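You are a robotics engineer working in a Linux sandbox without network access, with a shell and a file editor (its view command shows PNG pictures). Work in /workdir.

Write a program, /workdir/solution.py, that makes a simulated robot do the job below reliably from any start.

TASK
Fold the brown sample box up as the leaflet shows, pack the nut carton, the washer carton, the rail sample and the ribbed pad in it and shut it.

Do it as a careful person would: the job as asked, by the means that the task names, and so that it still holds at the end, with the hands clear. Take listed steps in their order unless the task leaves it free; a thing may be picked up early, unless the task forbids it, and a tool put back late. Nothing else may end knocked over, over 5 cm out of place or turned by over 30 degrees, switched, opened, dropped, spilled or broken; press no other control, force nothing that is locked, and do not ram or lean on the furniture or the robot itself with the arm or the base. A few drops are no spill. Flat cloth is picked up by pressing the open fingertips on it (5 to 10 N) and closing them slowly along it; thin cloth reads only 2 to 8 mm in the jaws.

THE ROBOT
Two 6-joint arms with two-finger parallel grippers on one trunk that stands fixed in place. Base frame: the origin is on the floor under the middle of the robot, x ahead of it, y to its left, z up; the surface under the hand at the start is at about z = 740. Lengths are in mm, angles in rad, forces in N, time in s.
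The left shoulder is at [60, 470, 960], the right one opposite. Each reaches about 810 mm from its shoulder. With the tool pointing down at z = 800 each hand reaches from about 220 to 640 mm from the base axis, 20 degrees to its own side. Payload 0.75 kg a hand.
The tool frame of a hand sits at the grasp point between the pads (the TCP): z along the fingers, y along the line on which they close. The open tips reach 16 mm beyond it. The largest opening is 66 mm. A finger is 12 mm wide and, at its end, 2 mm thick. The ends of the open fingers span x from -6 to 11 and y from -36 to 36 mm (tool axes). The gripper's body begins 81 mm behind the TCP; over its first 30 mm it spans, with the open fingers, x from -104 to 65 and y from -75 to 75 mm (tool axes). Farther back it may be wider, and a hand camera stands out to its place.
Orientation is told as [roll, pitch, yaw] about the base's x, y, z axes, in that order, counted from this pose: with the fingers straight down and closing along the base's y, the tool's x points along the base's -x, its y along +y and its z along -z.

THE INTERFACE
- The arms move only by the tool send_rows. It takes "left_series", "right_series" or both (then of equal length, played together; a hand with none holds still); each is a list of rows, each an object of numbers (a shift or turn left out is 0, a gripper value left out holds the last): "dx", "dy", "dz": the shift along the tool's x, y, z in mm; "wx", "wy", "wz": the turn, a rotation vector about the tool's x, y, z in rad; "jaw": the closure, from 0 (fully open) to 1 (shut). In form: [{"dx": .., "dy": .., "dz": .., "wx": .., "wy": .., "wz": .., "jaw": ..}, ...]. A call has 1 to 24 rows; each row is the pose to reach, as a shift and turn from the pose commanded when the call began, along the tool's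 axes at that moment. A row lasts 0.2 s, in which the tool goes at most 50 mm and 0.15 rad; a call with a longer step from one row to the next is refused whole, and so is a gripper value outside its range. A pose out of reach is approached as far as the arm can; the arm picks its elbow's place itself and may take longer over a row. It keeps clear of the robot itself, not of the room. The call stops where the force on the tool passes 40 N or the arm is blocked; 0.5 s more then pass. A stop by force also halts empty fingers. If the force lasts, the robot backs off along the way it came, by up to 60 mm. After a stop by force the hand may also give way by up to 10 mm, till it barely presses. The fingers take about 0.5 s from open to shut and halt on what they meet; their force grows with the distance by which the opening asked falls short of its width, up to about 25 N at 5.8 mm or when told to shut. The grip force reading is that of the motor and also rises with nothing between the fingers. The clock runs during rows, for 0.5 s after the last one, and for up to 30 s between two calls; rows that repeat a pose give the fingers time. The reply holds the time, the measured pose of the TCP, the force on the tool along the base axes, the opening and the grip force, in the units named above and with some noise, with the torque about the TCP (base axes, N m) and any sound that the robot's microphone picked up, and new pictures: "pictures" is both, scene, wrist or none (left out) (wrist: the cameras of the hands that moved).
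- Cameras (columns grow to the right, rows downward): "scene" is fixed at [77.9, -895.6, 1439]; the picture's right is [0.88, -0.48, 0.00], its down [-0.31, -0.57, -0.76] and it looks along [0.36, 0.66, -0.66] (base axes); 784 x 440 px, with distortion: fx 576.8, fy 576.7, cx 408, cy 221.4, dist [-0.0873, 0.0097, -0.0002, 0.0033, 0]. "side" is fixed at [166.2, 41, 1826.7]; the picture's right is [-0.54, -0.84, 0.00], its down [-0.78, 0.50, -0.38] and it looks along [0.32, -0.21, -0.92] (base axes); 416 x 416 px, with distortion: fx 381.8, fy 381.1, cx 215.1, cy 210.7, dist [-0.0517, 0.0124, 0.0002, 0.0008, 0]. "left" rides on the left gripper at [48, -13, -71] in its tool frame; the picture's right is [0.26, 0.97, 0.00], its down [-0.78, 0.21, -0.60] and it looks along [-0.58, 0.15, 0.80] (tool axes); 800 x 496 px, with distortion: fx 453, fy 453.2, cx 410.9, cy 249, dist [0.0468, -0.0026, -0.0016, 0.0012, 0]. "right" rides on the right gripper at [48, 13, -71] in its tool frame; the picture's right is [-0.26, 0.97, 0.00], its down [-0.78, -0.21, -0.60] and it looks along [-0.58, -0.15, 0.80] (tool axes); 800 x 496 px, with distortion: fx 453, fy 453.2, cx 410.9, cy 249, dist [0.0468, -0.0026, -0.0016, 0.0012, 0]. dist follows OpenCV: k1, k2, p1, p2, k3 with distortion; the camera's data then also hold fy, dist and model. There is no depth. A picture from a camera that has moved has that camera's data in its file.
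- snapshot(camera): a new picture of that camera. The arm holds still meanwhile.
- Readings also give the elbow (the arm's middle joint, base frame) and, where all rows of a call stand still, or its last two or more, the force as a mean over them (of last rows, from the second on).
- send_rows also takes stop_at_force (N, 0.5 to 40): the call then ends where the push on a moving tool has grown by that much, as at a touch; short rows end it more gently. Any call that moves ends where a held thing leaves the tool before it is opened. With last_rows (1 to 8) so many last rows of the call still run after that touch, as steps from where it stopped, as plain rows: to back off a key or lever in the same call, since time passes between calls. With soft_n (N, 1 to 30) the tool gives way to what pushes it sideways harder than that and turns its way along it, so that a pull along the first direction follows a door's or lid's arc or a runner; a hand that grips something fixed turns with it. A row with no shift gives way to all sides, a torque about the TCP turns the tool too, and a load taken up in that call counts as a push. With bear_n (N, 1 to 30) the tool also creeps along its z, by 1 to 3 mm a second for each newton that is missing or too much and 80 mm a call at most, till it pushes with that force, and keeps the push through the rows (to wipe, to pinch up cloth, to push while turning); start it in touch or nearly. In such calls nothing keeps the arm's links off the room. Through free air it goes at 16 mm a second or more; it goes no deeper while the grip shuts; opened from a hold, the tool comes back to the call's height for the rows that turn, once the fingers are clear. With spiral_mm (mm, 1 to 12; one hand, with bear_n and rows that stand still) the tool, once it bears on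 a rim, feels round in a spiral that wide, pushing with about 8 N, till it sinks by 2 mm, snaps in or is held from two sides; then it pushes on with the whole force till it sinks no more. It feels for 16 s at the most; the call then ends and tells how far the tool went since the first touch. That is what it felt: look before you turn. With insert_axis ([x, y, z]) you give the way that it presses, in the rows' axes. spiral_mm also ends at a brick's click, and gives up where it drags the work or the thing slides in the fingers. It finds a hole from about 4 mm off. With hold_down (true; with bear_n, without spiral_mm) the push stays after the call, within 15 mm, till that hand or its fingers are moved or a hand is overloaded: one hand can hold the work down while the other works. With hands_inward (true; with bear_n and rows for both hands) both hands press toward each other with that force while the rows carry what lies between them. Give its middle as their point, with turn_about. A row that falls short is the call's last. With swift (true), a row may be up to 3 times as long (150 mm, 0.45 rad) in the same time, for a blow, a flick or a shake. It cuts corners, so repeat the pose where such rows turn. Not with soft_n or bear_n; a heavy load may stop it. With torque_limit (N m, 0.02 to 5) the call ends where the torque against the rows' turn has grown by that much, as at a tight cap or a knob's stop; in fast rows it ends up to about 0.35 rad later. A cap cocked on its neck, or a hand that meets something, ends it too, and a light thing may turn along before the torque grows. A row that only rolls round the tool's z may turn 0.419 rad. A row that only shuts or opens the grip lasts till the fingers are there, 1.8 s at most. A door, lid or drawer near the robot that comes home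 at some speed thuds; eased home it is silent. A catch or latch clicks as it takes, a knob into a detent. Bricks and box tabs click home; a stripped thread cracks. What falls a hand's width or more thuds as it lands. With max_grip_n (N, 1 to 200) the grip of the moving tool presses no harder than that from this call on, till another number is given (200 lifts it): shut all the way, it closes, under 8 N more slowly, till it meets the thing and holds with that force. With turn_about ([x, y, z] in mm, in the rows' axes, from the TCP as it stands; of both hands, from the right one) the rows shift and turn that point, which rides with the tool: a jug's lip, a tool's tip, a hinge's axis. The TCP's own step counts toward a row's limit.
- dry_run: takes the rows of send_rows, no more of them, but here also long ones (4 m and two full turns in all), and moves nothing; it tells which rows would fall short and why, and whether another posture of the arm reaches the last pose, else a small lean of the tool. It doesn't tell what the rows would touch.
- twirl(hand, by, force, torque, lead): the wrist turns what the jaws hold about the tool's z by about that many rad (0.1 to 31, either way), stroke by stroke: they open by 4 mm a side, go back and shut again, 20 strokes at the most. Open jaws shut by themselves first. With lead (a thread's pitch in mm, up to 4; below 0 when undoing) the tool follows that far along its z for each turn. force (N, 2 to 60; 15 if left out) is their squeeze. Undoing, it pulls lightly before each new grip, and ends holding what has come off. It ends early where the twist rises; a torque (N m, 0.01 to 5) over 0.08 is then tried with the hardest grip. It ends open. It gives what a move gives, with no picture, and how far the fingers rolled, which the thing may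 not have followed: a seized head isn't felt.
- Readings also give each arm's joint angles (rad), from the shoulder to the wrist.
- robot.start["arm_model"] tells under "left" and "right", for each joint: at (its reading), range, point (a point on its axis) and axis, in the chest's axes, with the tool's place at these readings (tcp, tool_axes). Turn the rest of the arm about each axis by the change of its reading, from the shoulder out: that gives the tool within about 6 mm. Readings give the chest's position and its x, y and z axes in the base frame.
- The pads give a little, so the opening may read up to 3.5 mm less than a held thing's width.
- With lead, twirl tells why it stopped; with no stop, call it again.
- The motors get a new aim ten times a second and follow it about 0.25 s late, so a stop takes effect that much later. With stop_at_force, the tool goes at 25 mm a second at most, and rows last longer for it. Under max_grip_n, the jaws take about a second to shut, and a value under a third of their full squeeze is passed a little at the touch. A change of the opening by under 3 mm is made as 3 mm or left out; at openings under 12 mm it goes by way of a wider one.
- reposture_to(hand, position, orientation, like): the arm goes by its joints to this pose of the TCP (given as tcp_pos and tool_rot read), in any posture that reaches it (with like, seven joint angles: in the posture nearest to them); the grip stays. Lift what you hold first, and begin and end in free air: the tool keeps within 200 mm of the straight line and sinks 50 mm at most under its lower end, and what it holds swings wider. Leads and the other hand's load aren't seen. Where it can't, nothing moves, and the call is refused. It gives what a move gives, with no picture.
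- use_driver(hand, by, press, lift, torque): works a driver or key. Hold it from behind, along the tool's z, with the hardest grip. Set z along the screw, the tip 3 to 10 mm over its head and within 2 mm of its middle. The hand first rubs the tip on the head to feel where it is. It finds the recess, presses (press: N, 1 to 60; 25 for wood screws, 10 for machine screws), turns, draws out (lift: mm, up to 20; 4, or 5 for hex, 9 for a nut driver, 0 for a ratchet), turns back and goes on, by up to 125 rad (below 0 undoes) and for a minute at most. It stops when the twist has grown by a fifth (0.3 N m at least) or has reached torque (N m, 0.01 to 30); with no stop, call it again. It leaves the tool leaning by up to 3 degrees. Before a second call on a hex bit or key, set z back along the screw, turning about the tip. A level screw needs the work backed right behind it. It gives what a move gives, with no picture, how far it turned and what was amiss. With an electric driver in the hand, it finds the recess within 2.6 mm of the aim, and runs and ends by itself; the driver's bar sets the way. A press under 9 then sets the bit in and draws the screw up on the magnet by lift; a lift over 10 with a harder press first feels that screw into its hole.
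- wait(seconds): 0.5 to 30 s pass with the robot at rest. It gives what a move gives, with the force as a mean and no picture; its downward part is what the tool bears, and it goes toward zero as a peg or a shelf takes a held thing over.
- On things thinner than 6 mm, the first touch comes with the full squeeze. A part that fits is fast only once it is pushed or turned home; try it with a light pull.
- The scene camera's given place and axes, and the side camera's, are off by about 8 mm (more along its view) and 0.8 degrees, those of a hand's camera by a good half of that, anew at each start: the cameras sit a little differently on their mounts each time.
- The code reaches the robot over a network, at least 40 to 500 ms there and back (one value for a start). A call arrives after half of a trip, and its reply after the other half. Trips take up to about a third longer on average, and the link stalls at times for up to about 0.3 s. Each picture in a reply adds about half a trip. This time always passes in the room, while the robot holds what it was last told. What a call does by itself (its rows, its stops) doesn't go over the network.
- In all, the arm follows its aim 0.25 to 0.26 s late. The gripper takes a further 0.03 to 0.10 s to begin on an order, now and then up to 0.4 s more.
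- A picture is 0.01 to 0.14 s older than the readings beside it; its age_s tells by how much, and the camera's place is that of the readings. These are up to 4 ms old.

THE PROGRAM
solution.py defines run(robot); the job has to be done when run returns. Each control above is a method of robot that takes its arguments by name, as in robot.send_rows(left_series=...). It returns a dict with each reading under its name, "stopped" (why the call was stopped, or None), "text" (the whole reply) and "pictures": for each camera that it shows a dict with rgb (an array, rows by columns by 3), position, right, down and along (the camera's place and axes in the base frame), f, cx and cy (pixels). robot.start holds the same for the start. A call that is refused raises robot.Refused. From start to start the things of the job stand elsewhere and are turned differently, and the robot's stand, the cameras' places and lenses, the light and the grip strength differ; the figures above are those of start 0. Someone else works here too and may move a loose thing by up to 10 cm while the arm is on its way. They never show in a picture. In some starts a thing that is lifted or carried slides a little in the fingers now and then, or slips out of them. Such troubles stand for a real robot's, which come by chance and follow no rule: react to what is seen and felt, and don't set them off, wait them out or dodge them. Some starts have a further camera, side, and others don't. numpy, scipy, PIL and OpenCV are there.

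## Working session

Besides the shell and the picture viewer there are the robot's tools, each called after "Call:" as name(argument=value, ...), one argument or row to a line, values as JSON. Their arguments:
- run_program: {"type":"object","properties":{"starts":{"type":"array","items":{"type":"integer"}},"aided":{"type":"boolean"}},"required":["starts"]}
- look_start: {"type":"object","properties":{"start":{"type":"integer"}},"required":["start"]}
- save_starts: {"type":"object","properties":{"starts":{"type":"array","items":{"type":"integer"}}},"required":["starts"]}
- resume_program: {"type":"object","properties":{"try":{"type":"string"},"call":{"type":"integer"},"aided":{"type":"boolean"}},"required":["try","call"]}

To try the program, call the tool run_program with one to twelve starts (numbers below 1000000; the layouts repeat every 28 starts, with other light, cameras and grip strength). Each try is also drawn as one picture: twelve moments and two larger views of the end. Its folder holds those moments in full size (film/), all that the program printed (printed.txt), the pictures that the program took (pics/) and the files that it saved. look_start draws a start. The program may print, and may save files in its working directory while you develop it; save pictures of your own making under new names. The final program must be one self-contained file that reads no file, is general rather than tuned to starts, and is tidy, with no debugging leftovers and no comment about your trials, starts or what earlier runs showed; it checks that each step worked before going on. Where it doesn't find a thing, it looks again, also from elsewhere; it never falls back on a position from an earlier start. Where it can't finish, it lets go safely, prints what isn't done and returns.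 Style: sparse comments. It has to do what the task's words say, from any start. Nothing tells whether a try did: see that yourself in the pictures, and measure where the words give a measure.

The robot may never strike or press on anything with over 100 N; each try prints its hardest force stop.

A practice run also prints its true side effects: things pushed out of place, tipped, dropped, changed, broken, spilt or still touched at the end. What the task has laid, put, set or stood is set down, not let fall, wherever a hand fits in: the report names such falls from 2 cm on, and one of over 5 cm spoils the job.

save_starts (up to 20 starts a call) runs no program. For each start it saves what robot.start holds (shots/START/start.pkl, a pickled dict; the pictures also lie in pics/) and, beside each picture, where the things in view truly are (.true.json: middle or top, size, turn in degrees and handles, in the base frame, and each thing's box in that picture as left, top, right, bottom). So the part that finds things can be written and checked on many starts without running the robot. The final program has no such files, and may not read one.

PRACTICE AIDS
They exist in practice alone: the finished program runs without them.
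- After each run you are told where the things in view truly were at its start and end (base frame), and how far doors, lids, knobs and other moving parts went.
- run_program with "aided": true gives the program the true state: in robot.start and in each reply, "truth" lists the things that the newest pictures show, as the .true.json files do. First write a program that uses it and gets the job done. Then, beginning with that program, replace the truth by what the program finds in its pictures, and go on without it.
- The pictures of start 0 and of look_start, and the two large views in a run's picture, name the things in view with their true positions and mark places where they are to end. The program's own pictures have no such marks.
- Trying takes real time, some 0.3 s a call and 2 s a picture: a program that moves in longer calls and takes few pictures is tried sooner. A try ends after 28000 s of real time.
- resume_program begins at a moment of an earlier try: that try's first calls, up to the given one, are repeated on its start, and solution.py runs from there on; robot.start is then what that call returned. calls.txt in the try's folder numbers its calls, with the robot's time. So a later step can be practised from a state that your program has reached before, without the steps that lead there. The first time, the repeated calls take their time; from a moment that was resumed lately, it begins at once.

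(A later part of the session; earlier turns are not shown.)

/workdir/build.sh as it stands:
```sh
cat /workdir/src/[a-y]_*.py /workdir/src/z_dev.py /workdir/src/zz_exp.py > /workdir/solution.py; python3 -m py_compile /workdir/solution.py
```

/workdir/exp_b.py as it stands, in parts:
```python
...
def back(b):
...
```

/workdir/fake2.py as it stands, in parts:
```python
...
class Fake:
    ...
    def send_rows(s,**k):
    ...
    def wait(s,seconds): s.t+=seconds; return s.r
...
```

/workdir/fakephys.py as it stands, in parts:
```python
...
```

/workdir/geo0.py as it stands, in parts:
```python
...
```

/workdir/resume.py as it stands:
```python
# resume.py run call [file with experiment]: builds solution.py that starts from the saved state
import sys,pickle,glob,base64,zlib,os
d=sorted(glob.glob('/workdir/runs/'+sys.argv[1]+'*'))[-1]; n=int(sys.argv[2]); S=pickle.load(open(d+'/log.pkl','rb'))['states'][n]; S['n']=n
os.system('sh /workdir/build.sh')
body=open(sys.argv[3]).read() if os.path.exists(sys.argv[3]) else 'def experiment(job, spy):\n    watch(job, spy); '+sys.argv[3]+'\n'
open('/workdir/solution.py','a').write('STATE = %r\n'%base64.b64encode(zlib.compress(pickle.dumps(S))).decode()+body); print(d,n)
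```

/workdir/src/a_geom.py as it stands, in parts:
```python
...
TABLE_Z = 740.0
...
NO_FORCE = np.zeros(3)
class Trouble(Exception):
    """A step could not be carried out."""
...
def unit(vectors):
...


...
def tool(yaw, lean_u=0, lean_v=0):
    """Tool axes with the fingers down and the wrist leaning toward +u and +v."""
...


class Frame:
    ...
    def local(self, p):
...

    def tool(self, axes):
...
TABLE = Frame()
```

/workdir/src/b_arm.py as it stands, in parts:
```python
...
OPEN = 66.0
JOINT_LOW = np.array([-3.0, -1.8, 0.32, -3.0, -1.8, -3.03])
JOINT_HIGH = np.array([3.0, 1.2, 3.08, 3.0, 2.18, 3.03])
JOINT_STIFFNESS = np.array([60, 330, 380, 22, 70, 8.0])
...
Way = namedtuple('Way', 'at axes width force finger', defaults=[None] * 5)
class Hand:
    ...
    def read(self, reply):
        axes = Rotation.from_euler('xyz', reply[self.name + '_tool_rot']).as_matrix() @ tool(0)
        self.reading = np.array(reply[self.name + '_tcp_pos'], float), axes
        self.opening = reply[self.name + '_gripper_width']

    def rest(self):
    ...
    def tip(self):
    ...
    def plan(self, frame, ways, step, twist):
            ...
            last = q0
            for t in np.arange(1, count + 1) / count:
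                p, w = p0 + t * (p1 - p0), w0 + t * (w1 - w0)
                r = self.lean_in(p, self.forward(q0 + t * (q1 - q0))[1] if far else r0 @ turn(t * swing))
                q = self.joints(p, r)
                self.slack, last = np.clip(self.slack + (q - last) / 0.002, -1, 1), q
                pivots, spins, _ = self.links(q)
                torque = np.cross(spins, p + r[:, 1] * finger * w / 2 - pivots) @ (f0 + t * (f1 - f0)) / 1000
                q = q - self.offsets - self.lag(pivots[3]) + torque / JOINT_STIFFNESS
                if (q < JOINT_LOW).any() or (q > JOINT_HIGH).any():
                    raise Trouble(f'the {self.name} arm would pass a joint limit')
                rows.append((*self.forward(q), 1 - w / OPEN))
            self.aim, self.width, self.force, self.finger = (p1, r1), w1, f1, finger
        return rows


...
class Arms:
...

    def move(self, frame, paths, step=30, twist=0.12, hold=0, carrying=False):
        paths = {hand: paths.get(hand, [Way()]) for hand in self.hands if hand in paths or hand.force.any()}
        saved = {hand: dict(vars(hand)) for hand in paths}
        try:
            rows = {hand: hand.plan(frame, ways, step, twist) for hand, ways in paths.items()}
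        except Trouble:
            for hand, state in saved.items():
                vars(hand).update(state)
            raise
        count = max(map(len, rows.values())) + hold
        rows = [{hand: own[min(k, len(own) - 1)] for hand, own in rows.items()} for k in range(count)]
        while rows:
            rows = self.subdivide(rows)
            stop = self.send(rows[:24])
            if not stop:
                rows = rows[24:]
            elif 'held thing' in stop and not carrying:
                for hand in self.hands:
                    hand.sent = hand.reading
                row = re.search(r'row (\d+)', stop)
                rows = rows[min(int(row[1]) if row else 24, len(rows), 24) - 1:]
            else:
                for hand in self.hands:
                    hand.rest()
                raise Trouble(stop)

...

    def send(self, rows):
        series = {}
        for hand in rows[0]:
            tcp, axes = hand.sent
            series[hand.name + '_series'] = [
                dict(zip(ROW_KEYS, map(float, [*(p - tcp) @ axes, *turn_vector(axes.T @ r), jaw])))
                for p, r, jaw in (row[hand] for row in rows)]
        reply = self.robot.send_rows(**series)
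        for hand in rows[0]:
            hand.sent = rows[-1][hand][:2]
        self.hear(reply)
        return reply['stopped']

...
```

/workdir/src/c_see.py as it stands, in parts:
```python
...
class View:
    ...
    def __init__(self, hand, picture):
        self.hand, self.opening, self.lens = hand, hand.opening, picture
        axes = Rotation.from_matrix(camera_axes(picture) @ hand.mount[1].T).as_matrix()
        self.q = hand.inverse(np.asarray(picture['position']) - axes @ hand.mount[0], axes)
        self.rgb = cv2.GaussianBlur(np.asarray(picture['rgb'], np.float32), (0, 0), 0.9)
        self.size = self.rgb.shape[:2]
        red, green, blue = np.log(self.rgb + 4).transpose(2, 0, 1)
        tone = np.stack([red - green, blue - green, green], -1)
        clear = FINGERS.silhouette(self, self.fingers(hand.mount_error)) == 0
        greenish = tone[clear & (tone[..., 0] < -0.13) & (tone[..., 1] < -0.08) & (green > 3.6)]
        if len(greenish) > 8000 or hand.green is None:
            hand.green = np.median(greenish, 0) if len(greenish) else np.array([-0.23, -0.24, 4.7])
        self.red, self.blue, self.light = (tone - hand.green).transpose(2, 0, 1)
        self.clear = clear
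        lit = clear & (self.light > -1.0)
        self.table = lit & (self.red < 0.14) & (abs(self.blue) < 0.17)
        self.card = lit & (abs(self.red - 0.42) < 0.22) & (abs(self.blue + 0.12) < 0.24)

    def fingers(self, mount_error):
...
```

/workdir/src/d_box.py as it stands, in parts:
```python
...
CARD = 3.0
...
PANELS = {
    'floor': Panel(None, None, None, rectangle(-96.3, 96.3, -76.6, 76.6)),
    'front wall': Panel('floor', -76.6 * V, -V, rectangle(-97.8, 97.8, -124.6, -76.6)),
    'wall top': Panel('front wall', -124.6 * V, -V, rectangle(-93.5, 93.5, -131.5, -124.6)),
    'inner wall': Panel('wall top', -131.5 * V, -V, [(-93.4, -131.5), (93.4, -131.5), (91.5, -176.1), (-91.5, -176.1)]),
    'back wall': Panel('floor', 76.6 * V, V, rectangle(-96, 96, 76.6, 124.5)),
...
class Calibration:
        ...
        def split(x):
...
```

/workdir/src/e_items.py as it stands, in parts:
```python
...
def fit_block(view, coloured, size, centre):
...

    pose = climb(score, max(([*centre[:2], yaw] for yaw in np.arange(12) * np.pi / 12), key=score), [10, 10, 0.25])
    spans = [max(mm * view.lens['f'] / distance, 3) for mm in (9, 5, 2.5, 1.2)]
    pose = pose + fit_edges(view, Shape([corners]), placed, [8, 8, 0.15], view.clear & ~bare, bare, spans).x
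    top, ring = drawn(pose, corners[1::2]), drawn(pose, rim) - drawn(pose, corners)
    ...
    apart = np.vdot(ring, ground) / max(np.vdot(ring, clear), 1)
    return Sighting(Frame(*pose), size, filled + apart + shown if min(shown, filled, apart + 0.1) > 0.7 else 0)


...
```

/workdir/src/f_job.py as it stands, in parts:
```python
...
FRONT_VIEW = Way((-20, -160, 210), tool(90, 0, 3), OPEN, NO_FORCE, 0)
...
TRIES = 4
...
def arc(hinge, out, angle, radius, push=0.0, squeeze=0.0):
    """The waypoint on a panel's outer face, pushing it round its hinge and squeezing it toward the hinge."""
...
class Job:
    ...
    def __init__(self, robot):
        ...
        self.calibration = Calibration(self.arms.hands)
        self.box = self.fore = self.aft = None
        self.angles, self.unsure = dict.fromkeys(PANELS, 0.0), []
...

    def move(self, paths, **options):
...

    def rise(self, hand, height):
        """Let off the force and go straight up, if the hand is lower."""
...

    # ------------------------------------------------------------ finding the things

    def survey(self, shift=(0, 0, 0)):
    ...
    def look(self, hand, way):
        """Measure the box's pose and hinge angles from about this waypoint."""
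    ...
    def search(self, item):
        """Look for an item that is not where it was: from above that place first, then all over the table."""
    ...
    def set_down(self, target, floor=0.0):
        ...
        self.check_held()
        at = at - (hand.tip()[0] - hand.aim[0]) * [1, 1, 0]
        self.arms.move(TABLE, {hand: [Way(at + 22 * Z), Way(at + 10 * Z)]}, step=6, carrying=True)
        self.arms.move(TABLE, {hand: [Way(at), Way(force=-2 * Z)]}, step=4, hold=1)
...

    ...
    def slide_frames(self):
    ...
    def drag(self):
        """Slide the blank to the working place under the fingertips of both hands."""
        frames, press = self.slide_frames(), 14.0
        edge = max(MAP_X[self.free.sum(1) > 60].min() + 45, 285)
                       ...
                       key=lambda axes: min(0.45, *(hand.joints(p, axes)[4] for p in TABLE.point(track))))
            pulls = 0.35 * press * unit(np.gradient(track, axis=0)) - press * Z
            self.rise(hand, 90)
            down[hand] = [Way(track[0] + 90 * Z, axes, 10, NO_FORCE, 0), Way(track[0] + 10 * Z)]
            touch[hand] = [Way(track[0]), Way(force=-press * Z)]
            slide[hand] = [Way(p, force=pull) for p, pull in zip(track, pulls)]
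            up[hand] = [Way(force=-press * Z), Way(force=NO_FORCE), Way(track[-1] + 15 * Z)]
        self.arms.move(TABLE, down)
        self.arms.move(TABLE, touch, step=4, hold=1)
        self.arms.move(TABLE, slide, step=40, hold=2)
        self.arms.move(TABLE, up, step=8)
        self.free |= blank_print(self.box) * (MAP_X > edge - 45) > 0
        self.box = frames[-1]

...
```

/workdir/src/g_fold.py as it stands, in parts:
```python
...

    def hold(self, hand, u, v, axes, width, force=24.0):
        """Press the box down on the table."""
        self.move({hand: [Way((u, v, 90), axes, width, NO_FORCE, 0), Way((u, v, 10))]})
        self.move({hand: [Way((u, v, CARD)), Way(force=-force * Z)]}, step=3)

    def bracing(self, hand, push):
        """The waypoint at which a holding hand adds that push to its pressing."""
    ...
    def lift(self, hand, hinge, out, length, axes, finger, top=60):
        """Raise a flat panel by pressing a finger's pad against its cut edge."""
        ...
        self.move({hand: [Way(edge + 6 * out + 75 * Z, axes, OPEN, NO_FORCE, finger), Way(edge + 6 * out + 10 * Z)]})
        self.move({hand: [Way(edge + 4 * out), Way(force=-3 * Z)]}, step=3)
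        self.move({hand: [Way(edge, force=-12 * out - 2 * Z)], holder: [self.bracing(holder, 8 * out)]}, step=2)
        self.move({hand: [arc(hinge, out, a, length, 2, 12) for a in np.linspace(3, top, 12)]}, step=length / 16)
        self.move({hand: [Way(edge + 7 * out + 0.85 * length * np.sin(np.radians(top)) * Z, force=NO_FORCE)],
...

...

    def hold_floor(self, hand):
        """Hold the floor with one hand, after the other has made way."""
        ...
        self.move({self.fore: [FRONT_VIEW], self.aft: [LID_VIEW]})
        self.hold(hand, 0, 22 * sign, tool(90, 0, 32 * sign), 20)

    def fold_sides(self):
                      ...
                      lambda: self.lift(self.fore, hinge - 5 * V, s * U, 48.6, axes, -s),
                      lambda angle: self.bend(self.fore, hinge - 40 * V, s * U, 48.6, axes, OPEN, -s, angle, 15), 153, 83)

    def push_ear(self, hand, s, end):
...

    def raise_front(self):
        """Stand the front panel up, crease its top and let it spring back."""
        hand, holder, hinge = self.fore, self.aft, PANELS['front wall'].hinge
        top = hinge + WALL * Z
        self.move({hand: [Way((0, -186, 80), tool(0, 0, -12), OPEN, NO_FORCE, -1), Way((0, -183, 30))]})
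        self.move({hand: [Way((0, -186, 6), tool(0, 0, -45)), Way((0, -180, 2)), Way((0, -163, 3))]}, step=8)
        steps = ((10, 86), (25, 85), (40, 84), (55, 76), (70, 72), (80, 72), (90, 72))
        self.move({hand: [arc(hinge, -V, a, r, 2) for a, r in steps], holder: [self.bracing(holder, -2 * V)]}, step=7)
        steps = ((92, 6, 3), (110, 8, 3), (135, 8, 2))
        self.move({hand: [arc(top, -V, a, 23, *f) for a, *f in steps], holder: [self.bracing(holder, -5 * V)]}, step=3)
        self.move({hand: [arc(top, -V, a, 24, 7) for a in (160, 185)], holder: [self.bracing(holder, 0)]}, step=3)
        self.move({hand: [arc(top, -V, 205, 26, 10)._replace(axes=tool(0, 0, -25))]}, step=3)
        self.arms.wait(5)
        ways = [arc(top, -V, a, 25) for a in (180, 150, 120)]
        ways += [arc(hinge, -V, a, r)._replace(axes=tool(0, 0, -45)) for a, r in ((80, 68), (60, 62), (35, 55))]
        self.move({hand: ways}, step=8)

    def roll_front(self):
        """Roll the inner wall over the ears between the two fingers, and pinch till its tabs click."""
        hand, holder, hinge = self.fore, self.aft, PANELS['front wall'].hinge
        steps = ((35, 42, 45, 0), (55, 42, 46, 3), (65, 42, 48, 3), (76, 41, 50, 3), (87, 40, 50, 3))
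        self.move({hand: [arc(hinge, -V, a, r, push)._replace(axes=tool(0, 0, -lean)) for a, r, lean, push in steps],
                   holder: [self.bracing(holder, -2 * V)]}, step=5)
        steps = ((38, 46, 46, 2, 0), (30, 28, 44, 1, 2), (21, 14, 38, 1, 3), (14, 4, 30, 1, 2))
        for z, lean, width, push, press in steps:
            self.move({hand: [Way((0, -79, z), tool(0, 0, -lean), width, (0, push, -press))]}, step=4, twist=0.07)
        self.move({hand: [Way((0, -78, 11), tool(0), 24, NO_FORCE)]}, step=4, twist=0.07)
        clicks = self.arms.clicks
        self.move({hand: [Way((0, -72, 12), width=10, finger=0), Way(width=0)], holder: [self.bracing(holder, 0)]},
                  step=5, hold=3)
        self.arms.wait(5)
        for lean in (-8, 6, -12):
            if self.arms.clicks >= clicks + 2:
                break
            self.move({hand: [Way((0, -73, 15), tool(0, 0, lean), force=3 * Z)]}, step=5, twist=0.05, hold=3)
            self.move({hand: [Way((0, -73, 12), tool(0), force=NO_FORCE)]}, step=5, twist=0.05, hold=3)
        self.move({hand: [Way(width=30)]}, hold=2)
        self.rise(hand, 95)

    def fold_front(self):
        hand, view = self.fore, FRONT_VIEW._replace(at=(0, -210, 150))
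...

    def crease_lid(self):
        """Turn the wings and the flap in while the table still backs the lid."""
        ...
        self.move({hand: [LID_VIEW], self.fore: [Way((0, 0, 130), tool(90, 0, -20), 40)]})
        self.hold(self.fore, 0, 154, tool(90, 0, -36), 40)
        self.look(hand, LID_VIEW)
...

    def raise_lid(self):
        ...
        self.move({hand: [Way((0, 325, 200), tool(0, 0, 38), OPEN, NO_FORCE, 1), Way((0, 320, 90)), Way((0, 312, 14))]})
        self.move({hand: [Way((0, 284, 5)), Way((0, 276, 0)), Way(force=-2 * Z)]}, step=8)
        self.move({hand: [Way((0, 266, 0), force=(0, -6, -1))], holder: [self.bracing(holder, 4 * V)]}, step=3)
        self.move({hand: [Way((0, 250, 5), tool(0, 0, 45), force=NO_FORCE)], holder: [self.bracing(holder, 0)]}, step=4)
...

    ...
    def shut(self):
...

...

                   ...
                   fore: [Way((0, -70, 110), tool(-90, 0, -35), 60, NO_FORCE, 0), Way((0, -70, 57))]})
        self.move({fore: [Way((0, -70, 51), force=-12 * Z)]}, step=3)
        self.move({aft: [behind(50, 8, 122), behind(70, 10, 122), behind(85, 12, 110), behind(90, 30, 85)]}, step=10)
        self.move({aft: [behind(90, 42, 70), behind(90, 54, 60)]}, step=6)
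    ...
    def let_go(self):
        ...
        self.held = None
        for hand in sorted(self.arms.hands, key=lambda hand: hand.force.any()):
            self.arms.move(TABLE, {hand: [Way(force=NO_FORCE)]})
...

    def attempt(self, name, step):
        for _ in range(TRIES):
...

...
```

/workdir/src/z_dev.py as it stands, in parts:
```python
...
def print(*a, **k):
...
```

```bash
cd /workdir; python3 - <<'E'
import pickle,glob,numpy as np,re
for key,nxt in (('lift:1250','lift'),('hold:1240','hold')):
  X=[]
  for d in ('051_start11','051_start20','051_start6','051_start21'):
    L=pickle.load(open(f'/workdir/runs/{d}/log.pkl','rb'))['log']; ls=[l for l in open(f'/workdir/runs/{d}/out.txt') if l[0]=='#']
    for a,b in zip(ls,ls[1:]):
        if key in a:
            lag=lambda l:[float(x) for x in re.search(r'lag \[([^\]]*)\]',l)[1].split()]
            h='left' if a.split()[3]=='l' else 'right'; e=L[int(b.split()[0][1:])-1]
            X.append((lag(a)[2],lag(b)[2],e[h+'_ft_force'][2])); print(d[9:]+h[0],X[-1],end='; ')
  X=np.array(X); print('\n',key,np.corrcoef(X.T).round(2)[2],np.linalg.lstsq(np.c_[X[:,:2],np.ones(len(X))],X[:,2],rcond=None)[0].round(1))
E
```

```text
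11r (-4.6, 1.4, 10.4); 11r (-3.1, -1.1, 16.5); 11r (-4.0, -0.0, 13.9); 11r (-6.7, 0.9, 27.0); 11r (-0.8, 0.5, 11.9); 11r (1.4, 0.7, 10.0); 20r (-4.4, -0.8, 12.6); 20r (-1.9, 0.7, 19.1); 20r (-1.1, -0.8, 8.7); 20r (-3.4, -0.9, 13.0); 20r (-2.6, -0.8, 12.8); 20r (-2.4, -0.8, 11.0); 6l (-2.8, 0.1, 8.3); 6l (-0.3, -0.1, 8.6); 6l (-0.1, -0.4, 8.7); 21r (-1.5, -0.2, 7.5); 21r (-0.2, 0.2, 16.3); 21r (0.7, -0.3, 4.0); 
 lift:1250 [-0.61  0.27  1.  ] [-1.5  1.6  9.3]
11l (0.3, -2.3, 24.9); 11l (2.0, -2.0, 23.5); 11r (-3.4, 0.8, 29.9); 11l (-1.2, -2.0, 17.6); 11l (2.8, -2.1, 23.9); 11l (-0.6, -2.0, 20.3); 11l (0.9, -2.1, 20.7); 20l (-5.1, -1.6, 28.1); 20r (-4.7, 0.3, 25.6); 20l (-3.0, -1.8, 26.1); 20l (1.1, -1.6, 23.4); 20l (-0.6, -1.6, 20.1); 6r (0.3, -1.5, 21.7); 6l (-0.7, 0.4, 23.8); 6r (0.5, -1.7, 27.6); 6l (0.9, 0.9, 5.2); 6l (-0.1, -0.1, 5.0); 6l (-0.0, -0.0, 4.2); 6l (1.1, 1.1, 4.0); 21l (4.3, -2.7, 20.5); 21r (0.2, -0.3, 24.1); 21l (-1.7, -2.9, 25.0); 21r (-3.4, -3.4, 5.1); 21r (-2.7, -2.7, 4.9); 21r (-1.4, -1.4, 4.8); 21r (-1.4, -1.4, 5.0); 
 hold:1240 [-0.05 -0.14  1.  ] [-0.2 -1.1 16.4]
```

```bash
cd /workdir; tail -22 runs/051_start20/out.txt | cut -c1-200; grep -n "ft_force\|def send_rows\|def reply\|max_grip" fake2.py fakephys.py | head; wc -l fake2.py
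```

```text
      truth box [427, 24, 741] -7/0, washer [577, 291, 749] -47/0
#263 fold_front:1394 t=576.0 r [   0. -130.   26.] lag [-0.6 -0.8 -0.2] w63.6
      truth front wall=87, right front ear=89, right side=81
#264 roll_front:1358 t=579.3 r [ -0. -80.  42.] lag [-3.8  1.1 -0.8] w63.8 | l [  1. -17.   5.] lag [ 0.  -4.8 -1.5] w19.9
      truth washer [577, 292, 749] -47/0, wall top=25, front wall=91, right front ear=96, left front ear=112
#265 roll_front:1362 t=581.3 r [ -0. -79.  39.] lag [-2.4  6.6 12.6] w51.0
      truth box [427, 25, 741] -7/0, inner wall=9, wall top=38, left front ear=114
#266 roll_front:1362 t=583.0 r [ -0. -79.  30.] lag [-2.1  7.9 21.1] w51.0
   STOP stopped in row 4 (right hand): the force on the tool passed its limit at 40 N (the readings are from
      truth box [428, 25, 741] -6/0, washer [578, 293, 749] -46/0, inner wall=12, wall top=44, left front ear=112
#267 roll_front:1362 t=584.5 r [ -1. -73.  49.] lag [0. 0. 0.] w50.4
PRINT roll the front wall over: stopped in row 4 (right hand): the force on the tool passed its limit at 40 N (the readings are from after the stop); the commanded pose is now the measured one
   at attempt:1493 fold_front:1395 roll_front:1362 move:870 wrapper:1559 move:276
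#269 let_go:1485 t=586.5 l [428.   7.   4.] lag [ 0.  -0.1  0.2] w20.4
   STOP stopped in row 8 (left hand): the force on the tool passed its limit at 40 N (the readings are from 
      truth box [428, 30, 743] -6/1, washer [579, 295, 749] -45/0, left front ear=92
#270 rise:875 t=588.7 l [417.  19.  51.] lag [0. 0. 0.] w20.2
#272 let_go:1485 t=590.7 l [417.  19.  51.] lag [ 0.5 -0.   0. ] w20.2
   STOP stopped in row 6 (left hand): the force on the tool passed its limit at 40 N (the readings are from 
      truth box [429, 48, 742] -6/0, washer [584, 305, 750] -35/0, inner wall=3, wall top=31, front wall=75, right front ear=90
#273 rise:875 t=592.5 l [409.  29.  55.] lag [0. 0. 0.] w20.2
PRINT Not done roll the front wall over
fake2.py:16:    def send_rows(s,**k):
84 fake2.py
```

```bash
cd /workdir; cp -r src src_bak2; python3 - <<'E'
import re
def sub(f,a,b):
    s=open('src/'+f).read(); assert s.count(a)==1,(f,a,s.count(a)); open('src/'+f,'w').write(s.replace(a,b))
sub('c_see.py',"        self.table = lit & (self.red < 0.14) & (abs(self.blue) < 0.17)\n",
 "        metal = (self.red + self.blue > 0.23) & (self.light > 0.15)\n        self.table = lit & (self.red < 0.14) & (abs(self.blue) < 0.17) & ~metal\n")
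sub('e_items.py',"if min(shown, filled, apart + 0.1) > 0.7 else 0)","if min(shown - 0.1, filled, apart) > 0.6 else 0)")
sub('b_arm.py',"3.0, 1.2, 3.08","3.0, 1.21, 3.08")
sub('b_arm.py',"""                q = q - self.offsets - self.lag(pivots[3]) + torque / JOINT_STIFFNESS
                if (q < JOINT_LOW).any() or (q > JOINT_HIGH).any():
                    raise Trouble(f'the {self.name} arm would pass a joint limit')
""","""                q = q - self.offsets
                if (q < JOINT_LOW).any() or (q > JOINT_HIGH).any():
                    raise Trouble(f'the {self.name} arm would pass a joint limit')
                q = np.clip(q - self.lag(pivots[3]) + torque / JOINT_STIFFNESS, JOINT_LOW, JOINT_HIGH)
""")
sub('b_arm.py',"        self.opening = reply[self.name + '_gripper_width']\n","        self.opening, self.load = reply[self.name + '_gripper_width'], reply[self.name + '_ft_force'][2]\n")
sub('b_arm.py',"hold=0, carrying=False):","hold=0, carrying=False, **options):")
sub('b_arm.py',"self.send(rows[:24])","self.send(rows[:24], options)")
sub('b_arm.py',"def send(self, rows):","def send(self, rows, options):")
sub('b_arm.py',"send_rows(**series)","send_rows(**series, **options)")
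sub('f_job.py',"        at = at - (hand.tip()[0] - hand.aim[0]) * [1, 1, 0]\n","")
sub('f_job.py',"self.box = self.fore = self.aft = None","self.box = self.fore = self.aft = self.holder = None")
sub('f_job.py',"""    # ------------------------------------------------------------ finding the things
""","""    def bear_down(self, hands, force):
        \"\"\"Make up the pressure of hands that touch, going by what they feel.\"\"\"
        self.arms.move(TABLE, {hand: [Way(force=hand.force - (force - hand.load) * Z)] for hand in hands})

    def touch(self, hand, at):
        \"\"\"Come down on the table; gives the shift that makes the touch a light one.\"\"\"
        self.move({hand: [Way(at), Way(force=-2 * Z)]}, step=3)
        return np.clip((hand.load - 10) / 3.5, -2, 8) * Z

    # ------------------------------------------------------------ finding the things
""")
sub('f_job.py',"touch[hand] = [Way(track[0]), Way(force=-press * Z)]\n            slide[hand] = [Way(p, force=pull) for p, pull in zip(track, pulls)]\n            up[hand] = [Way(force=-press * Z), Way(force=NO_FORCE), Way(track[-1] + 15 * Z)]\n",
 "touch[hand] = [Way(track[0]), Way(force=-5 * Z)]\n            slide[hand] = list(zip(track, pulls))\n            up[hand] = [Way(force=NO_FORCE), Way(track[-1] + 15 * Z)]\n")
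sub('f_job.py',"pulls = 0.35 * press * unit(np.gradient(track, axis=0)) - press * Z","pulls = 5 * unit(np.gradient(track, axis=0))")
sub('f_job.py',"frames, press = self.slide_frames(), 14.0","frames = self.slide_frames()")
sub('f_job.py',"""        self.arms.move(TABLE, slide, step=40, hold=2)
""","""        self.bear_down(touch, 16)
        presses = {hand: hand.force for hand in slide}
        self.arms.move(TABLE, {hand: [Way(p, force=presses[hand] + pull) for p, pull in slide[hand]] for hand in slide},
                       step=40, hold=2)
        self.arms.move(TABLE, {hand: [Way(force=presses[hand])] + up[hand] for hand in up}, step=8)
""")
sub('f_job.py',"        self.arms.move(TABLE, up, step=8)\n","")
sub('g_fold.py',"""    def hold(self, hand, u, v, axes, width, force=24.0):""","""    def hold(self, hand, u, v, axes, width):""")
sub('g_fold.py',"""        self.move({hand: [Way((u, v, CARD)), Way(force=-force * Z)]}, step=3)
""","""        self.move({hand: [Way((u, v, CARD)), Way(force=-8 * Z)]}, step=3)
        self.bear_down([hand], 25)
        self.holder = hand
""")
sub('g_fold.py',"""        self.move({hand: [Way(edge + 4 * out), Way(force=-3 * Z)]}, step=3)
        self.move({hand: [Way(edge, force=-12 * out - 2 * Z)]""","""        shift = self.touch(hand, edge + 4 * out)
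        self.move({hand: [Way(edge + shift, force=-12 * out - 2 * Z)]""")
sub('g_fold.py',"[arc(hinge, out, a, length, 2, 12) for a","[arc(hinge + shift, out, a, length, 2, 12) for a")
sub('g_fold.py',"angle, 15), 153, 83)","angle, 15),\n                      153 + 4 * s, 83)")
sub('g_fold.py',"self.hold(self.fore, 0, 154, tool(90, 0, -36), 40)","self.hold(self.fore, 0, 146, tool(90, 0, -40), 40)")
sub('g_fold.py',"""        self.move({hand: [Way((0, 284, 5)), Way((0, 276, 0)), Way(force=-2 * Z)]}, step=8)
        self.move({hand: [Way((0, 266, 0), force=(0, -6, -1))]""","""        self.move({hand: [Way((0, 284, 5))]}, step=8)
        shift = self.touch(hand, (0, 276, 0))
        self.move({hand: [Way(266 * V + shift, force=(0, -6, -1))]""")
sub('g_fold.py',"""        self.move({fore: [Way((0, -70, 51), force=-12 * Z)]}, step=3)
""","""        self.move({fore: [Way((0, -70, 51), force=-3 * Z)]}, step=3)
        self.bear_down([fore], 14)
""")
s=open('src/g_fold.py').read()
a=s.index("    def raise_front(self):"); b=s.index("    def crease_lid(self):")
s=s[:a]+'''    def raise_front(self):
        """Stand the front panel up, crease its top and let it spring back."""
        hand, holder, hinge = self.fore, self.aft, PANELS['front wall'].hinge
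        self.move({hand: [Way((0, -186, 80), tool(0, 0, -12), OPEN, NO_FORCE, -1), Way((0, -183, 30))]})
        self.move({hand: [Way((0, -186, 6), tool(0, 0, -45)), Way((0, -180, 2)), Way((0, -163, 3))]}, step=8)
        steps = ((10, 86), (25, 85), (40, 84), (55, 80), (70, 77), (80, 76), (90, 76))
        self.move({hand: [arc(hinge, -V, a, r, 2) for a, r in steps], holder: [self.bracing(holder, -2 * V)]}, step=7)
        self.move({hand: [Way((0, -68, 75), force=(0, 5, -1)), Way((0, -59, 69), tool(0, 0, -38), force=(0, 4, -3))],
                   holder: [self.bracing(holder, -4 * V)]}, step=3)
        # Pressed against the ears, the wall would swing them under the inner wall; so the rest is done from above.
        steps = ((-61, 62, 32, 0, 5), (-60, 55, 27, -1, 6), (-59, 49, 25, -1, 7), (-58, 41, 25, -1, 8))
        self.move({hand: [Way((0, v, z), tool(0, 0, -lean), force=(0, push, -press)) for v, z, lean, push, press in steps[:2]],
                   holder: [self.bracing(holder, 0)]}, step=3)
        self.move({hand: [Way((0, v, z), tool(0, 0, -lean), force=(0, push, -press)) for v, z, lean, push, press in steps[2:]]}, step=3)
        self.arms.wait(5)
        self.move({hand: [Way((0, -60, 55), force=NO_FORCE), Way((0, -70, 68)), Way((0, -100, 68)), Way((0, -135, 55)),
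                          Way((0, -160, 70))]}, step=8)

    def roll_front(self):
        """Roll the inner wall over the ears between the two fingers."""
        hand, holder, hinge = self.fore, self.aft, PANELS['front wall'].hinge
        self.move({hand: [Way((0, -165, 75), tool(0, 0, -45), OPEN, NO_FORCE, -1), Way((0, -135, 25))]})
        steps = ((35, 42, 45, 0), (55, 42, 46, 3), (65, 42, 48, 3), (76, 41, 50, 3), (87, 40, 50, 3))
        self.move({hand: [arc(hinge, -V, a, r, push)._replace(axes=tool(0, 0, -lean)) for a, r, lean, push in steps],
                   holder: [self.bracing(holder, -2 * V)]}, step=5)
        steps = ((38, 46, 46, 2, 0), (30, 28, 44, 1, 2), (21, 14, 38, 1, 3), (14, 4, 30, 1, 2))
        for z, lean, width, push, press in steps:
            self.move({hand: [Way((0, -79, z), tool(0, 0, -lean), width, (0, push, -press))]}, step=4, twist=0.07)
        self.move({hand: [Way((0, -78, 12), tool(0), 24, NO_FORCE)], holder: [self.bracing(holder, 0)]}, step=4, twist=0.07)

    def latch_front(self):
        """Pinch the tabs over their slots, then ease the pinch so that they can drop in."""
        hand, clicks = self.fore, self.arms.clicks
        for lean in (0, 5, -6, 8):
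            self.move({hand: [Way((0, -73, 15), tool(0), 10, Z, 0), Way((0, -73, 17), width=0, force=2 * Z)]},
                      step=3, hold=6, max_grip_n=200)
            self.move({hand: [Way()]}, hold=4, max_grip_n=5)
            self.move({hand: [Way((0, -74, 12), tool(0, 0, lean), force=-2 * Z)]}, step=2, twist=0.05, hold=4)
            if self.arms.clicks >= clicks + 2:
                break
        self.move({hand: [Way(width=30, force=NO_FORCE)]}, hold=2, max_grip_n=200)
        self.rise(hand, 95)

    def fold_front(self):
        hand, view = self.fore, FRONT_VIEW._replace(at=(0, -210, 150))
        self.hold_floor(self.aft, 33)
        for _ in range(2 * TRIES):
            self.angles['inner wall'], self.unsure = 0, ['front wall', 'wall top']
            self.look(hand, view)
            if self.angles['front wall'] < 20 and self.angles['wall top'] < 10:
                self.lift(hand, -126.1 * V, -V, 50, tool(0, 0, -12), -1, 58)
            elif self.angles['front wall'] < 82 and self.angles['wall top'] < 60:
                self.raise_front()
            else:
                clicks = self.arms.clicks
                self.roll_front()
                self.latch_front()
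                self.angles.update({'front wall': 90, 'wall top': 80, 'inner wall': 99})
                self.unsure = ['front wall']
                self.look(hand, FRONT_VIEW)
                if self.angles['front wall'] > 82:
                    return
        raise Trouble('the front wall does not latch')

'''+s[b:]
s=s.replace("def hold_floor(self, hand):","def hold_floor(self, hand, v=22):").replace("self.hold(hand, 0, 22 * sign, tool(90, 0, 32 * sign), 20)","self.hold(hand, 0, v * sign, tool(90, 0, (26.5 + v / 4) * sign), 20)")
a=s.index("        for hand in sorted(self.arms.hands, key=lambda hand: hand.force.any()):"); b=s.index("    def attempt(")
s=s[:a]+'''        if self.holder and self.holder.aim[0][2] < TABLE_Z + 12:
            self.bear_down([self.holder], 18)
        for hand in sorted(self.arms.hands, key=lambda hand: hand is self.holder):
            self.arms.move(TABLE, {hand: [Way(force=NO_FORCE, finger=0)]})
            if hand.width < OPEN - 1 and hand.opening > hand.width + 1.5:
                self.arms.move(TABLE, {hand: [Way(width=min(hand.opening + 12, OPEN))]}, hold=3, max_grip_n=200)
            if hand.aim[0][2] < TABLE_Z + 100:
                self.arms.move(TABLE, {hand: [Way(TABLE.local(hand.aim[0] - 60 * hand.aim[1][:, 2]))]}, step=12)
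            self.rise(hand, 130)

'''+s[b:]
open('src/g_fold.py','w').write(s)
E
sed -n 1,84p fake2.py | cut -c1-220
```

```text
import sys,os,pickle,numpy as np,cv2,col
from geo0 import truth
from fitout import boxpose
WD=os.environ.get('FKDIR','/workdir'); os.chdir(WD); G={'__name__':'x'}; exec(compile(open('/workdir/solution.py').read(),'solution.py','exec'),G); os.chdir('/workdir'); globals().update({k:v for k,v in G.items() if k[0]
SIZES={'nut carton':((62,42,19),(110,70,160)),'washer carton':((62,42,19),(220,190,40)),'rail sample':((80,20,20),(190,195,195)),'ribbed pad':((45,45,18),(25,25,27))}
LEAF=col.Hull('leaflet',col.bx((-210,210),(-97,97),(0,265)),15)
INV={v:k for k,v in NAMES.items()}
class Fake:
    class Refused(Exception): pass
    def __init__(s,st):
        s.start=pickle.load(open(f'shots/{st}/start.pkl','rb')); s.H={n:Hand(n,s.start) for n in ('left','right')}; s.r=dict(s.start,pictures={},text='',stopped=None); s.t=0
        x,y,a=boxpose(st); s.box=Frame(x,y,wrap(a,np.pi),1 if np.cos(a)>0 else -1); s.ang={}; t=truth(st)
        s.items={n:Frame(*t[n]['centre'][:2],np.radians(t[n]['yaw'])) for n in SIZES}; s.held={}; s.res={}; s.z={n:0 for n in SIZES}
        s.shapes={n:Shape([prism(rectangle(-a/2,a/2,-b/2,b/2),c)]) for n,((a,b,c),_) in SIZES.items()}
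        s.leaf=t.get('leaflet')
    def send_rows(s,**k):
        r=dict(s.r); tracks={}
        for n,h in s.H.items():
            if n+'_series' not in k: continue
            a=np.array([[0]*7]+[[w[x] for x in ROW_KEYS] for w in k[n+'_series']],float); Q=Rotation.from_rotvec(a[:,3:6]); p,R=h.sent
            assert len(a)<=25 and norm(np.diff(a[:,:3],axis=0),axis=1).max()<=50 and (Q[:-1].inv()*Q[1:]).magnitude().max()<=.15 and 0<=a[:,6].min() and a[:,6].max()<=1
            qs=np.array([h.inverse(p+R@x[:3],R@turn(x[3:6])) for x in a]); jump=abs(np.diff(qs,axis=0)).max()
            if jump>.4 or qs[:,4].min()<.36: print('   wrist',n,G['caller'](),jump.round(2),qs[:,4].min().round(2))
            p,R=h.sent=p+R@a[-1,:3],R@turn(a[-1,3:6]); tip,ax=s.job_hand(n).aim if s.final else (p+R@TIP,R)
            w=66*(1-a[-1,6])
            for m,f in s.items.items():
                if norm(f.origin[:2]-tip[:2])<15 and tip[2]<760+s.z[m] and w<SIZES[m][0][1] and n not in s.held: s.held[n]=(m,ax.T@(f.origin+s.z[m]*Z-tip),ax.T@f.axes)
            if n in s.held:
                m,d,A=s.held[n]; o=tip+ax@d; A=ax@A; s.items[m]=Frame(o[0],o[1],np.arctan2(A[1,0],A[0,0])); s.z[m]=max(o[2]-740,0)
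                if w>SIZES[m][0][1]: del s.held[n]
                else: w=SIZES[m][0][1]-1
            q=h.inverse(p,R)+s.job_hand(n).lag(p-200*R[:,2]); p,R=h.forward(q)
            r[n+'_tcp_pos']=p; r[n+'_tool_rot']=Rotation.from_matrix(R@tool(0)).as_euler('xyz'); r[n+'_gripper_width']=w; h.read(r)
        s.t+=.2*len(a)+.5; r['time_s']=round(s.t,1); s.r=r; return r
    final=False
    def job_hand(s,n): return getattr(s.job.arms,n)
    def wait(s,seconds): s.t+=seconds; return s.r
    def snapshot(s,camera):
        h=s.H[camera]; pic=dict(s.start['pictures'][camera]); c,a=h.camera(h.inverse(*h.reading),np.zeros(6),np.zeros(6)); pic.update(position=c,right=a[:,0],down=a[:,1],along=a[:,2])
        v=View.__new__(View); v.lens=pic; v.size=(496,800); v.hand=h; v.opening=h.opening; im=np.zeros((496,800,3),np.uint8)+np.uint8([88,110,87])
        P=in_camera((c,a),s.box,panel_poses(s.ang)); pts=BOX.placed(P)[0]; px=v.project(pts); W=panel_poses(s.ang)
        for k in sorted(range(len(PANELS)),key=lambda k:-(norm(pts[BOX.part==k].mean(0))+1000*(k==0))):
            m=np.zeros(v.size,np.uint8); sel=(BOX.part==k)&(pts[:,2]>10)
            if sel.any(): fill_hull(m,px[sel]); im[m>0]=np.array((185,160,125))*(0.75+0.25*abs(W[0][k][2,2])+0.1*abs(W[0][k][0,2]))
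        for n,f in s.items.items(): im[s.shapes[n].silhouette(v,in_camera((c,a),f,(np.eye(3)[None],s.z[n]*Z[None])))>0]=SIZES[n][1]
        im[FINGERS.silhouette(v,v.fingers(np.zeros(6)))>0]=(35,36,39); pic['rgb']=im; cv2.imwrite(WD+'/last.png',im[...,::-1])
        return dict(pictures={camera:pic},text='',stopped=None,truth=[dict(name=n,centre=[round(float(x),1) for x in (*f.origin[:2],s.z[n])],yaw=round(float(np.degrees(f.pose[2])))) for n,f in s.items.items()])
def check(fk,arms,rows):
    B=col.box(fk.box.origin,fk.box.axes*[1,1,1],{INV.get(k,k):v for k,v in fk.ang.items()}); res={}
    def put(d,pre,lim):
        for k,v in d.items():
            k=pre+(k if isinstance(k,str) else '/'.join(k))
            if v<lim: res[k]=min(v,res.get(k,99))
    n=max([len(r) for r in rows.values()])
    for i in sorted(set(list(range(0,n,2))+[n-1])):
        H={}
        for h in arms.hands:
            p,R,w=rows[h][min(i,len(rows[h])-1)] if h in rows else (*h.aim,h.width); q=h.joints(p,R); H[h]=col.hand(h.name,p-R@TIP,R,w,h.links(q)[0][2])
            if h in rows and i<len(rows[h]):
                t=h.name[0]+':'; put(col.dist(H[h],[(col.PLAT,np.zeros(3),np.eye(3))]),t,15); put(col.low(H[h][2:]),t+'low ',15); put(col.dist(H[h][2:],B),t,8)
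                if fk.leaf: put(col.dist(H[h],[(LEAF,np.array([*fk.leaf['centre'][:2],740.]),turn(np.radians(fk.leaf['yaw'])*Z))]),t,25)
                if p[2]>740+60: put(col.dist(H[h][:2],B[1:]),t,6)
        put(col.dist(*H.values()),'LR:',14)
    if res: print(G['caller'](),' '.join(f'{k}={v:.0f}' for k,v in sorted(res.items(),key=lambda x:x[1])[:5]))
if __name__=='__main__':
    fk=Fake(int(sys.argv[1])); rows={}; joints=Hand.joints; plan=Hand.plan; mv=Arms.move; init=Job.__init__
    def plan2(h,*a):
        log=[]; links=h.links; old=Hand.lean_in
        def spy(s,p,R): R=old(s,p,R); log.append((p,R)); return R
        Hand.lean_in=spy
        try: out=plan(h,*a)
        finally: Hand.lean_in=old
        rows[h]=[(*h.forward(h.inverse(p,R)),66*(1-j)) for p,R,j in out]; k=[]
        for p,R,w in rows[h]:
            j=min(range(len(log)),key=lambda j:norm(log[j][0]-p-R@TIP)+50*norm(log[j][1]-R)); k.append((*log[j],w))
        rows[h]=k; return out
    def mv2(arms,*a,**k):
        rows.clear(); mv(arms,*a,**k)
        if len(sys.argv)>2: check(fk,arms,rows)
    def init2(j,r): init(j,r); fk.job=j
    if len(sys.argv)>2: Hand.plan=plan2
    Arms.move=mv2; Job.__init__=init2
    exec(open('fakephys.py').read())
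    G['run'](fk); G['LOG'].close(); o=open(WD+'/out.txt').read(); print(o[o.index('Traceback'):] if 'Traceback' in o else '\n'.join(l for l in o.split('\n') if l[:1] not in '# '), 'time',fk.t)
```

```bash
cd /workdir; python3 - <<'E'
s=open('src/g_fold.py').read()
a=s.index("    def fold_front(self):"); b=s.index("    def crease_lid(self):")
s=s[:a]+'''    def fold_front(self):
        hand = self.fore
        self.hold_floor(self.aft, 33)
        for _ in range(3 * TRIES):
            clicked = self.arms.clicks >= 2
            self.angles.update({'wall top': 80, 'inner wall': 99} if clicked else {'inner wall': 0})
            self.unsure = ['front wall'] if clicked else ['front wall', 'wall top']
            self.look(hand, FRONT_VIEW if clicked else FRONT_VIEW._replace(at=(0, -210, 150)))
            wall, top = self.angles['front wall'], self.angles['wall top']
            if wall > 82 and clicked:
                return
            if wall < 20 and top < 10:
                self.lift(hand, -126.1 * V, -V, 50, tool(0, 0, -12), -1, 58)
            elif wall < 82 and top < 60:
                self.raise_front()
            else:
                self.roll_front()
                self.latch_front()
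        raise Trouble('the front wall does not latch')

'''+s[b:]
open('src/g_fold.py','w').write(s)
E
python3 resume.py 051_start11 234 "steps(job, spy, 4, 5)"
```

```text
/workdir/runs/051_start11 234
```

Call:
resume_program(
  try="051_start11",
  call=234,
  aided=true,
)

```text
start 11: the program ran to its end; ended at 1505 s after 476 calls; force stops 6, the hardest at 40 N; side effects: none; picture: runs/052_start11/film.png
truly, at the start (base frame, mm): brown sample box middle [428.0, -189.0, 741.0], turned -17.0 degrees; nut carton middle [355.0, 132.0, 749.0], turned -8.0 degrees; brown sample box inside top [429.0, -187.0, 743.0], turned -17.0 degrees; washer carton middle [482.0, 213.0, 749.0], turned -132.0 degrees; rail sample middle [307.0, -397.0, 750.0], turned -124.0 degrees; ribbed pad middle [760.0, -336.0, 749.0], turned -153.0 degrees; brown sample box inner wall middle [383.0, -337.0, 741.0], turned to 0.0 degrees (shut 90.0, open 0.0); brown sample box wall top middle [391.0, -311.0, 741.0], turned to -0.0 degrees (shut 90.0, open 0.0); brown sample box front wall middle [399.0, -285.0, 741.0], turned to -0.0 degrees (shut 90.0, open 0.0); brown sample box right front ear middle [514.0, -322.0, 741.0], turned to -0.0 degrees (shut 90.0, open 0.0); brown sample box left front ear middle [283.0, -252.0, 741.0], turned to -0.0 degrees (shut 90.0, open 0.0); brown sample box right side middle [544.0, -224.0, 741.0], turned to 0.0 degrees (shut 90.0, open 0.0); brown sample box left lid wing middle [381.0, 34.0, 741.0], turned to 0.0 degrees (shut 90.0, open 0.0); brown sample box left back ear middle [342.0, -58.0, 741.0], turned to 0.0 degrees (shut 90.0, open 0.0); brown sample box left side middle [313.0, -154.0, 741.0], turned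 to 0.0 degrees (shut 90.0, open 0.0); brown sample box lid middle [485.0, -1.0, 741.0], turned to 0.0 degrees (shut 90.0, open 0.0)
truly, at the end (base frame, mm): brown sample box middle [365.0, -59.0, 742.0], turned 5.0 degrees; nut carton middle [326.0, 323.0, 749.0], turned 22.0 degrees; brown sample box inside top [364.0, -58.0, 743.0], turned 5.0 degrees; washer carton middle [523.0, 331.0, 749.0], turned -132.0 degrees; rail sample middle [358.0, -445.0, 750.0], turned -125.0 degrees; ribbed pad middle [613.0, -383.0, 749.0], turned -156.0 degrees; brown sample box inner wall middle [372.0, -142.0, 793.0], turned to 76.1 degrees (shut 90.0, open 0.0); brown sample box wall top middle [374.0, -165.0, 783.0], turned to 33.9 degrees (shut 90.0, open 0.0); brown sample box left back ear middle [288.0, 7.0, 766.0], turned to 90.4 degrees (shut 90.0, open 0.0); brown sample box back wall middle [356.0, 41.0, 742.0], turned to 0.0 degrees (shut 90.0, open 0.0); brown sample box right back ear middle [443.0, 46.0, 767.0], turned to 25.9 degrees (shut 90.0, open 0.0); brown sample box front wall middle [373.0, -150.0, 761.0], turned to 52.7 degrees (shut 90.0, open 0.0); brown sample box right front ear middle [441.0, -129.0, 768.0], turned to 83.4 degrees (shut 90.0, open 0.0); brown sample box left front ear middle [304.0, -138.0, 766.0], turned to 89.5 degrees (shut 90.0, open 0.0); brown sample box lid middle [347.0, 136.0, 742.0], turned to -0.0 degrees (shut 90.0, open 0.0); brown sample box right side middle [463.0, -50.0, 766.0], turned to 84.4 degrees (shut 90.0, open 0.0)
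truly, parts that move: brown sample box inner wall turns from 90 (shut) to 0 (open) degrees: 0 at the start, 0 to 130.8 on the way, 76.1 at the end; brown sample box wall top turns from 90 (shut) to 0 (open) degrees: -0 at the start, -0.2 to 60 on the way, 33.9 at the end; brown sample box front wall turns from 90 (shut) to 0 (open) degrees: -0 at the start, -0.2 to 92.1 on the way, 52.7 at the end; brown sample box right front ear turns from 90 (shut) to 0 (open) degrees: -0 at the start, -14.2 to 141.3 on the way, 83.4 at the end; brown sample box left front ear turns from 90 (shut) to 0 (open) degrees: -0 at the start, -33.5 to 158.9 on the way, 89.5 at the end; brown sample box right side turns from 90 (shut) to 0 (open) degrees: 0 at the start, 0 to 141.4 on the way, 84.4 at the end; brown sample box left lid wing turns from 90 (shut) to 0 (open) degrees: 0 at the start, 0 to 0.6 on the way, 0.4 at the end; brown sample box left back ear turns from 90 (shut) to 0 (open) degrees: 0 at the start, -33.4 to 154.5 on the way, 90.4 at the end
roll the front wall over: stopped in row 9 (right hand): the force on the tool passed its limit at 40 N (the readings are from after the stop); the commanded pose is now the measured one
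roll the front wall over: stopped in row 4 (left hand): the force on the tool passed its limit at 40 N (the readings are from after the stop); the commanded pose is now the measured one
roll the front wall over: stopped in row 4 (right hand): the force on the tool passed its limit at 40 N (the readings are from after the stop); the commanded pose is now the measured one
roll the front wall over: the front wall does not latch
Not done roll the front wall over
```

```bash
cd /workdir; cat > sh.sh <<'E'
# sh.sh run from to: compact log
d=$(ls -d /workdir/runs/$1* | tail -1); sed -n "${2:-1},${3:-60}p" $d/out.txt | sed 's/ | [lr] .*//; s/ t=[0-9.]*//; s/      truth/   T/; s/ (the readings.*//; s/\. \+/ /g; s/\.\]/]/; s/\[ \+/[/g' | cut -c1-${4:-140}
E
sh sh.sh 052 1 75
```

```text
   T box [409, -39, 741] -4/0, nut [326, 323, 749] 22/0, washer [523, 331, 749] -132/0, rail [358, -445, 750] -125/0, ribbed [613, -383, 749
STEP 4 roll the front wall over 234
#235 rise:877 l [469 125 220] lag [-3.5  0.1  3.1] w65.7
#236 rise:877 r [408 -63 92] lag [-3.9  1.2 -3.9] w19.6
#237 hold_floor:1308 r [-20 -160 210] lag [-1.3  1.9 -3.2] w66.0
#238 hold:1253 l [0 33 12] lag [-4.7 -3.7 -1.5] w20.2
#239 hold:1254 l [0 33 5] lag [-3.7 -4.4 -1.8] w20.3
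   T box [409, -38, 741] -4/0
#240 bear_down:881 l [414 -7 5] lag [-4.7 -3 -2.1] w19.9
#241 look:953 r [-0 -210 150] lag [-2.6  2.9 -5.3] w66.0
LOOK 242 [411.6 -37.7] -4.2 front wall=0/0? wall top=1/-0?
   T box [408, -38, 741] -4/0
#243 lift:1265 r [-0 -182 10] lag [-2.4  1.1 -2 ] w66.0
   T box [408, -37, 741] -4/0
#244 touch:885 r [-0 -180 0] lag [-3.4 -0 1 ] w66.0
#245 lift:1267 r [0 -176 3] lag [-2.4  0.7 -1.2] w66.0
   T inner wall=46, wall top=14
#246 lift:1268 r [0 -154 46] lag [-2.6  1.3 -2.6] w66.0
   T inner wall=20, wall top=3
#247 lift:1269 r [-0 -183 36] lag [-1.6  1.3 -4.2] w66.0
#248 rise:877 r [400 -188 70] lag [-2.5  0.3 -6 ] w66.0
#249 look:953 r [0 -210 150] lag [-3.5 -0.3 -4.9] w66.0
LOOK 250 [411.2 -36.7] -4.1 front wall=0/0? wall top=21/3? inner wall=0/20
#251 raise_front:1356 r [-0 -183 30] lag [-2.2  1.3 -3.3] w66.0
   STOP stopped in row 9 (right hand): the force on the tool passed its limit at 40 N
#252 raise_front:1357 r [-0 -181 2] lag [0 0 0.] w65.3
PRINT roll the front wall over: stopped in row 9 (right hand): the force on the tool passed its limit at 40 N
   at attempt:1515 fold_front:1410 raise_front:1357 move:872 wrapper:1581 move:277
#254 bear_down:881 l [409 -9 4] lag [-0.1 -0.3 -0.3] w20.4
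#255 let_go:1505 r [402 -194 26] lag [0.3 0.4 0.2] w65.9
#256 let_go:1509 r [399 -237 69] lag [-3.1 -0.3 -2.1] w66.0
#257 rise:877 r [399 -237 132] lag [-2.7 -1.3 -3 ] w66.0
   T box [409, -38, 741] -4/0
#258 let_go:1505 l [409 -9 4] lag [0.8 -1.6  0.5] w20.2
   T box [409, -37, 741] -4/0
#259 let_go:1509 l [411 24 56] lag [-1.9 -1.6  0.9] w20.2
#260 rise:877 l [411 24 132] lag [-2.1  0.6  1.5] w20.2
#261 rise:877 l [411 24 135] lag [-1.6  0.6  0.9] w20.2
#262 rise:877 r [399 -237 133] lag [-2.1 -1.6 -2.2] w66.0
#263 hold_floor:1308 r [-20 -160 210] lag [-5.4 -0.3 -1.5] w66.0
#264 hold:1253 l [0 33 12] lag [-3.2 -2.5  0.1] w19.5
#265 hold:1254 l [0 33 5] lag [-0.8 -0.7 -1.8] w19.6
#266 bear_down:881 l [414 -4 5] lag [-0.9 -0.6 -2.1] w19.5
#267 look:953 r [0 -210 150] lag [-0 -1.4 -2.2] w66.0
LOOK 268 [411.6 -37.4] -4.1 front wall=0/0? wall top=21/3? inner wall=0/20
#269 raise_front:1356 r [0 -183 30] lag [-1.4 -5.3 -1.6] w66.0
#270 raise_front:1357 r [0 -163 4] lag [6.7 -15.3  -2 ] w65.8
   T inner wall=36, wall top=11, front wall=70, right front ear=86
#271 raise_front:1359 r [-0 -78 78] lag [-3.4 -3.2 -1.8] w66.0
   T inner wall=42, wall top=14, front wall=89, right front ear=89
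#272 raise_front:1360 r [0 -59 69] lag [-3.7  4.2  2.5] w65.4
   T inner wall=98, wall top=17, front wall=76, right front ear=88
#273 raise_front:1364 r [0 -60 55] lag [-4.4 -2.3 -2.3] w65.4
   T inner wall=121, front wall=86, right front ear=89, right side=89
#274 raise_front:1366 r [-0 -58 41] lag [-4 0.9  0.4] w65.0
   T inner wall=71, wall top=6, front wall=46, right side=84, right front ear=83
#276 raise_front:1368 r [-0 -160 70] lag [-3.8 -1.3 -2.8] w66.0
#277 look:953 r [0 -210 150] lag [-2.3 -2.7  0.2] w66.0
LOOK 278 [412 -36] -3.9 front wall=44/46? wall top=69/6? inner wall=0/71
   T inner wall=80
#279 roll_front:1374 r [0 -135 26] lag [-4.6 -3 -3.7] w66.0
   T inner wall=71, front wall=83, right front ear=88, right side=82
#280 roll_front:1376 r [-0 -80 42] lag [-4.4 -1.1 -3.2] w66.0
#281 roll_front:1380 r [0 -79 39] lag [-2.8 -2.2 -2.3] w46.4
   T inner wall=101, wall top=9
#282 roll_front:1380 r [0 -79 30] lag [-2.7 -2 -2.6] w43.4
   T inner wall=121, front wall=88, wall top=12, right side=86
#283 roll_front:1380 r [0 -79 21] lag [-3.8 -0.3 -2.3] w38.4
   T inner wall=130, front wall=90, wall top=16
#284 roll_front:1380 r [0 -79 14] lag [-4.1  1.3 -0.6] w30.6
   T wall top=23, right front ear=90
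#285 roll_front:1381 r [0 -78 12] lag [-4.2  1.3  0.6] w25.4
   T inner wall=122, wall top=57, right side=88
#286 latch_front:1387 r [0 -73 17] lag [-4.4  0.1 -4.6] w8.1
   T box [409, -37, 742] -4/0
```

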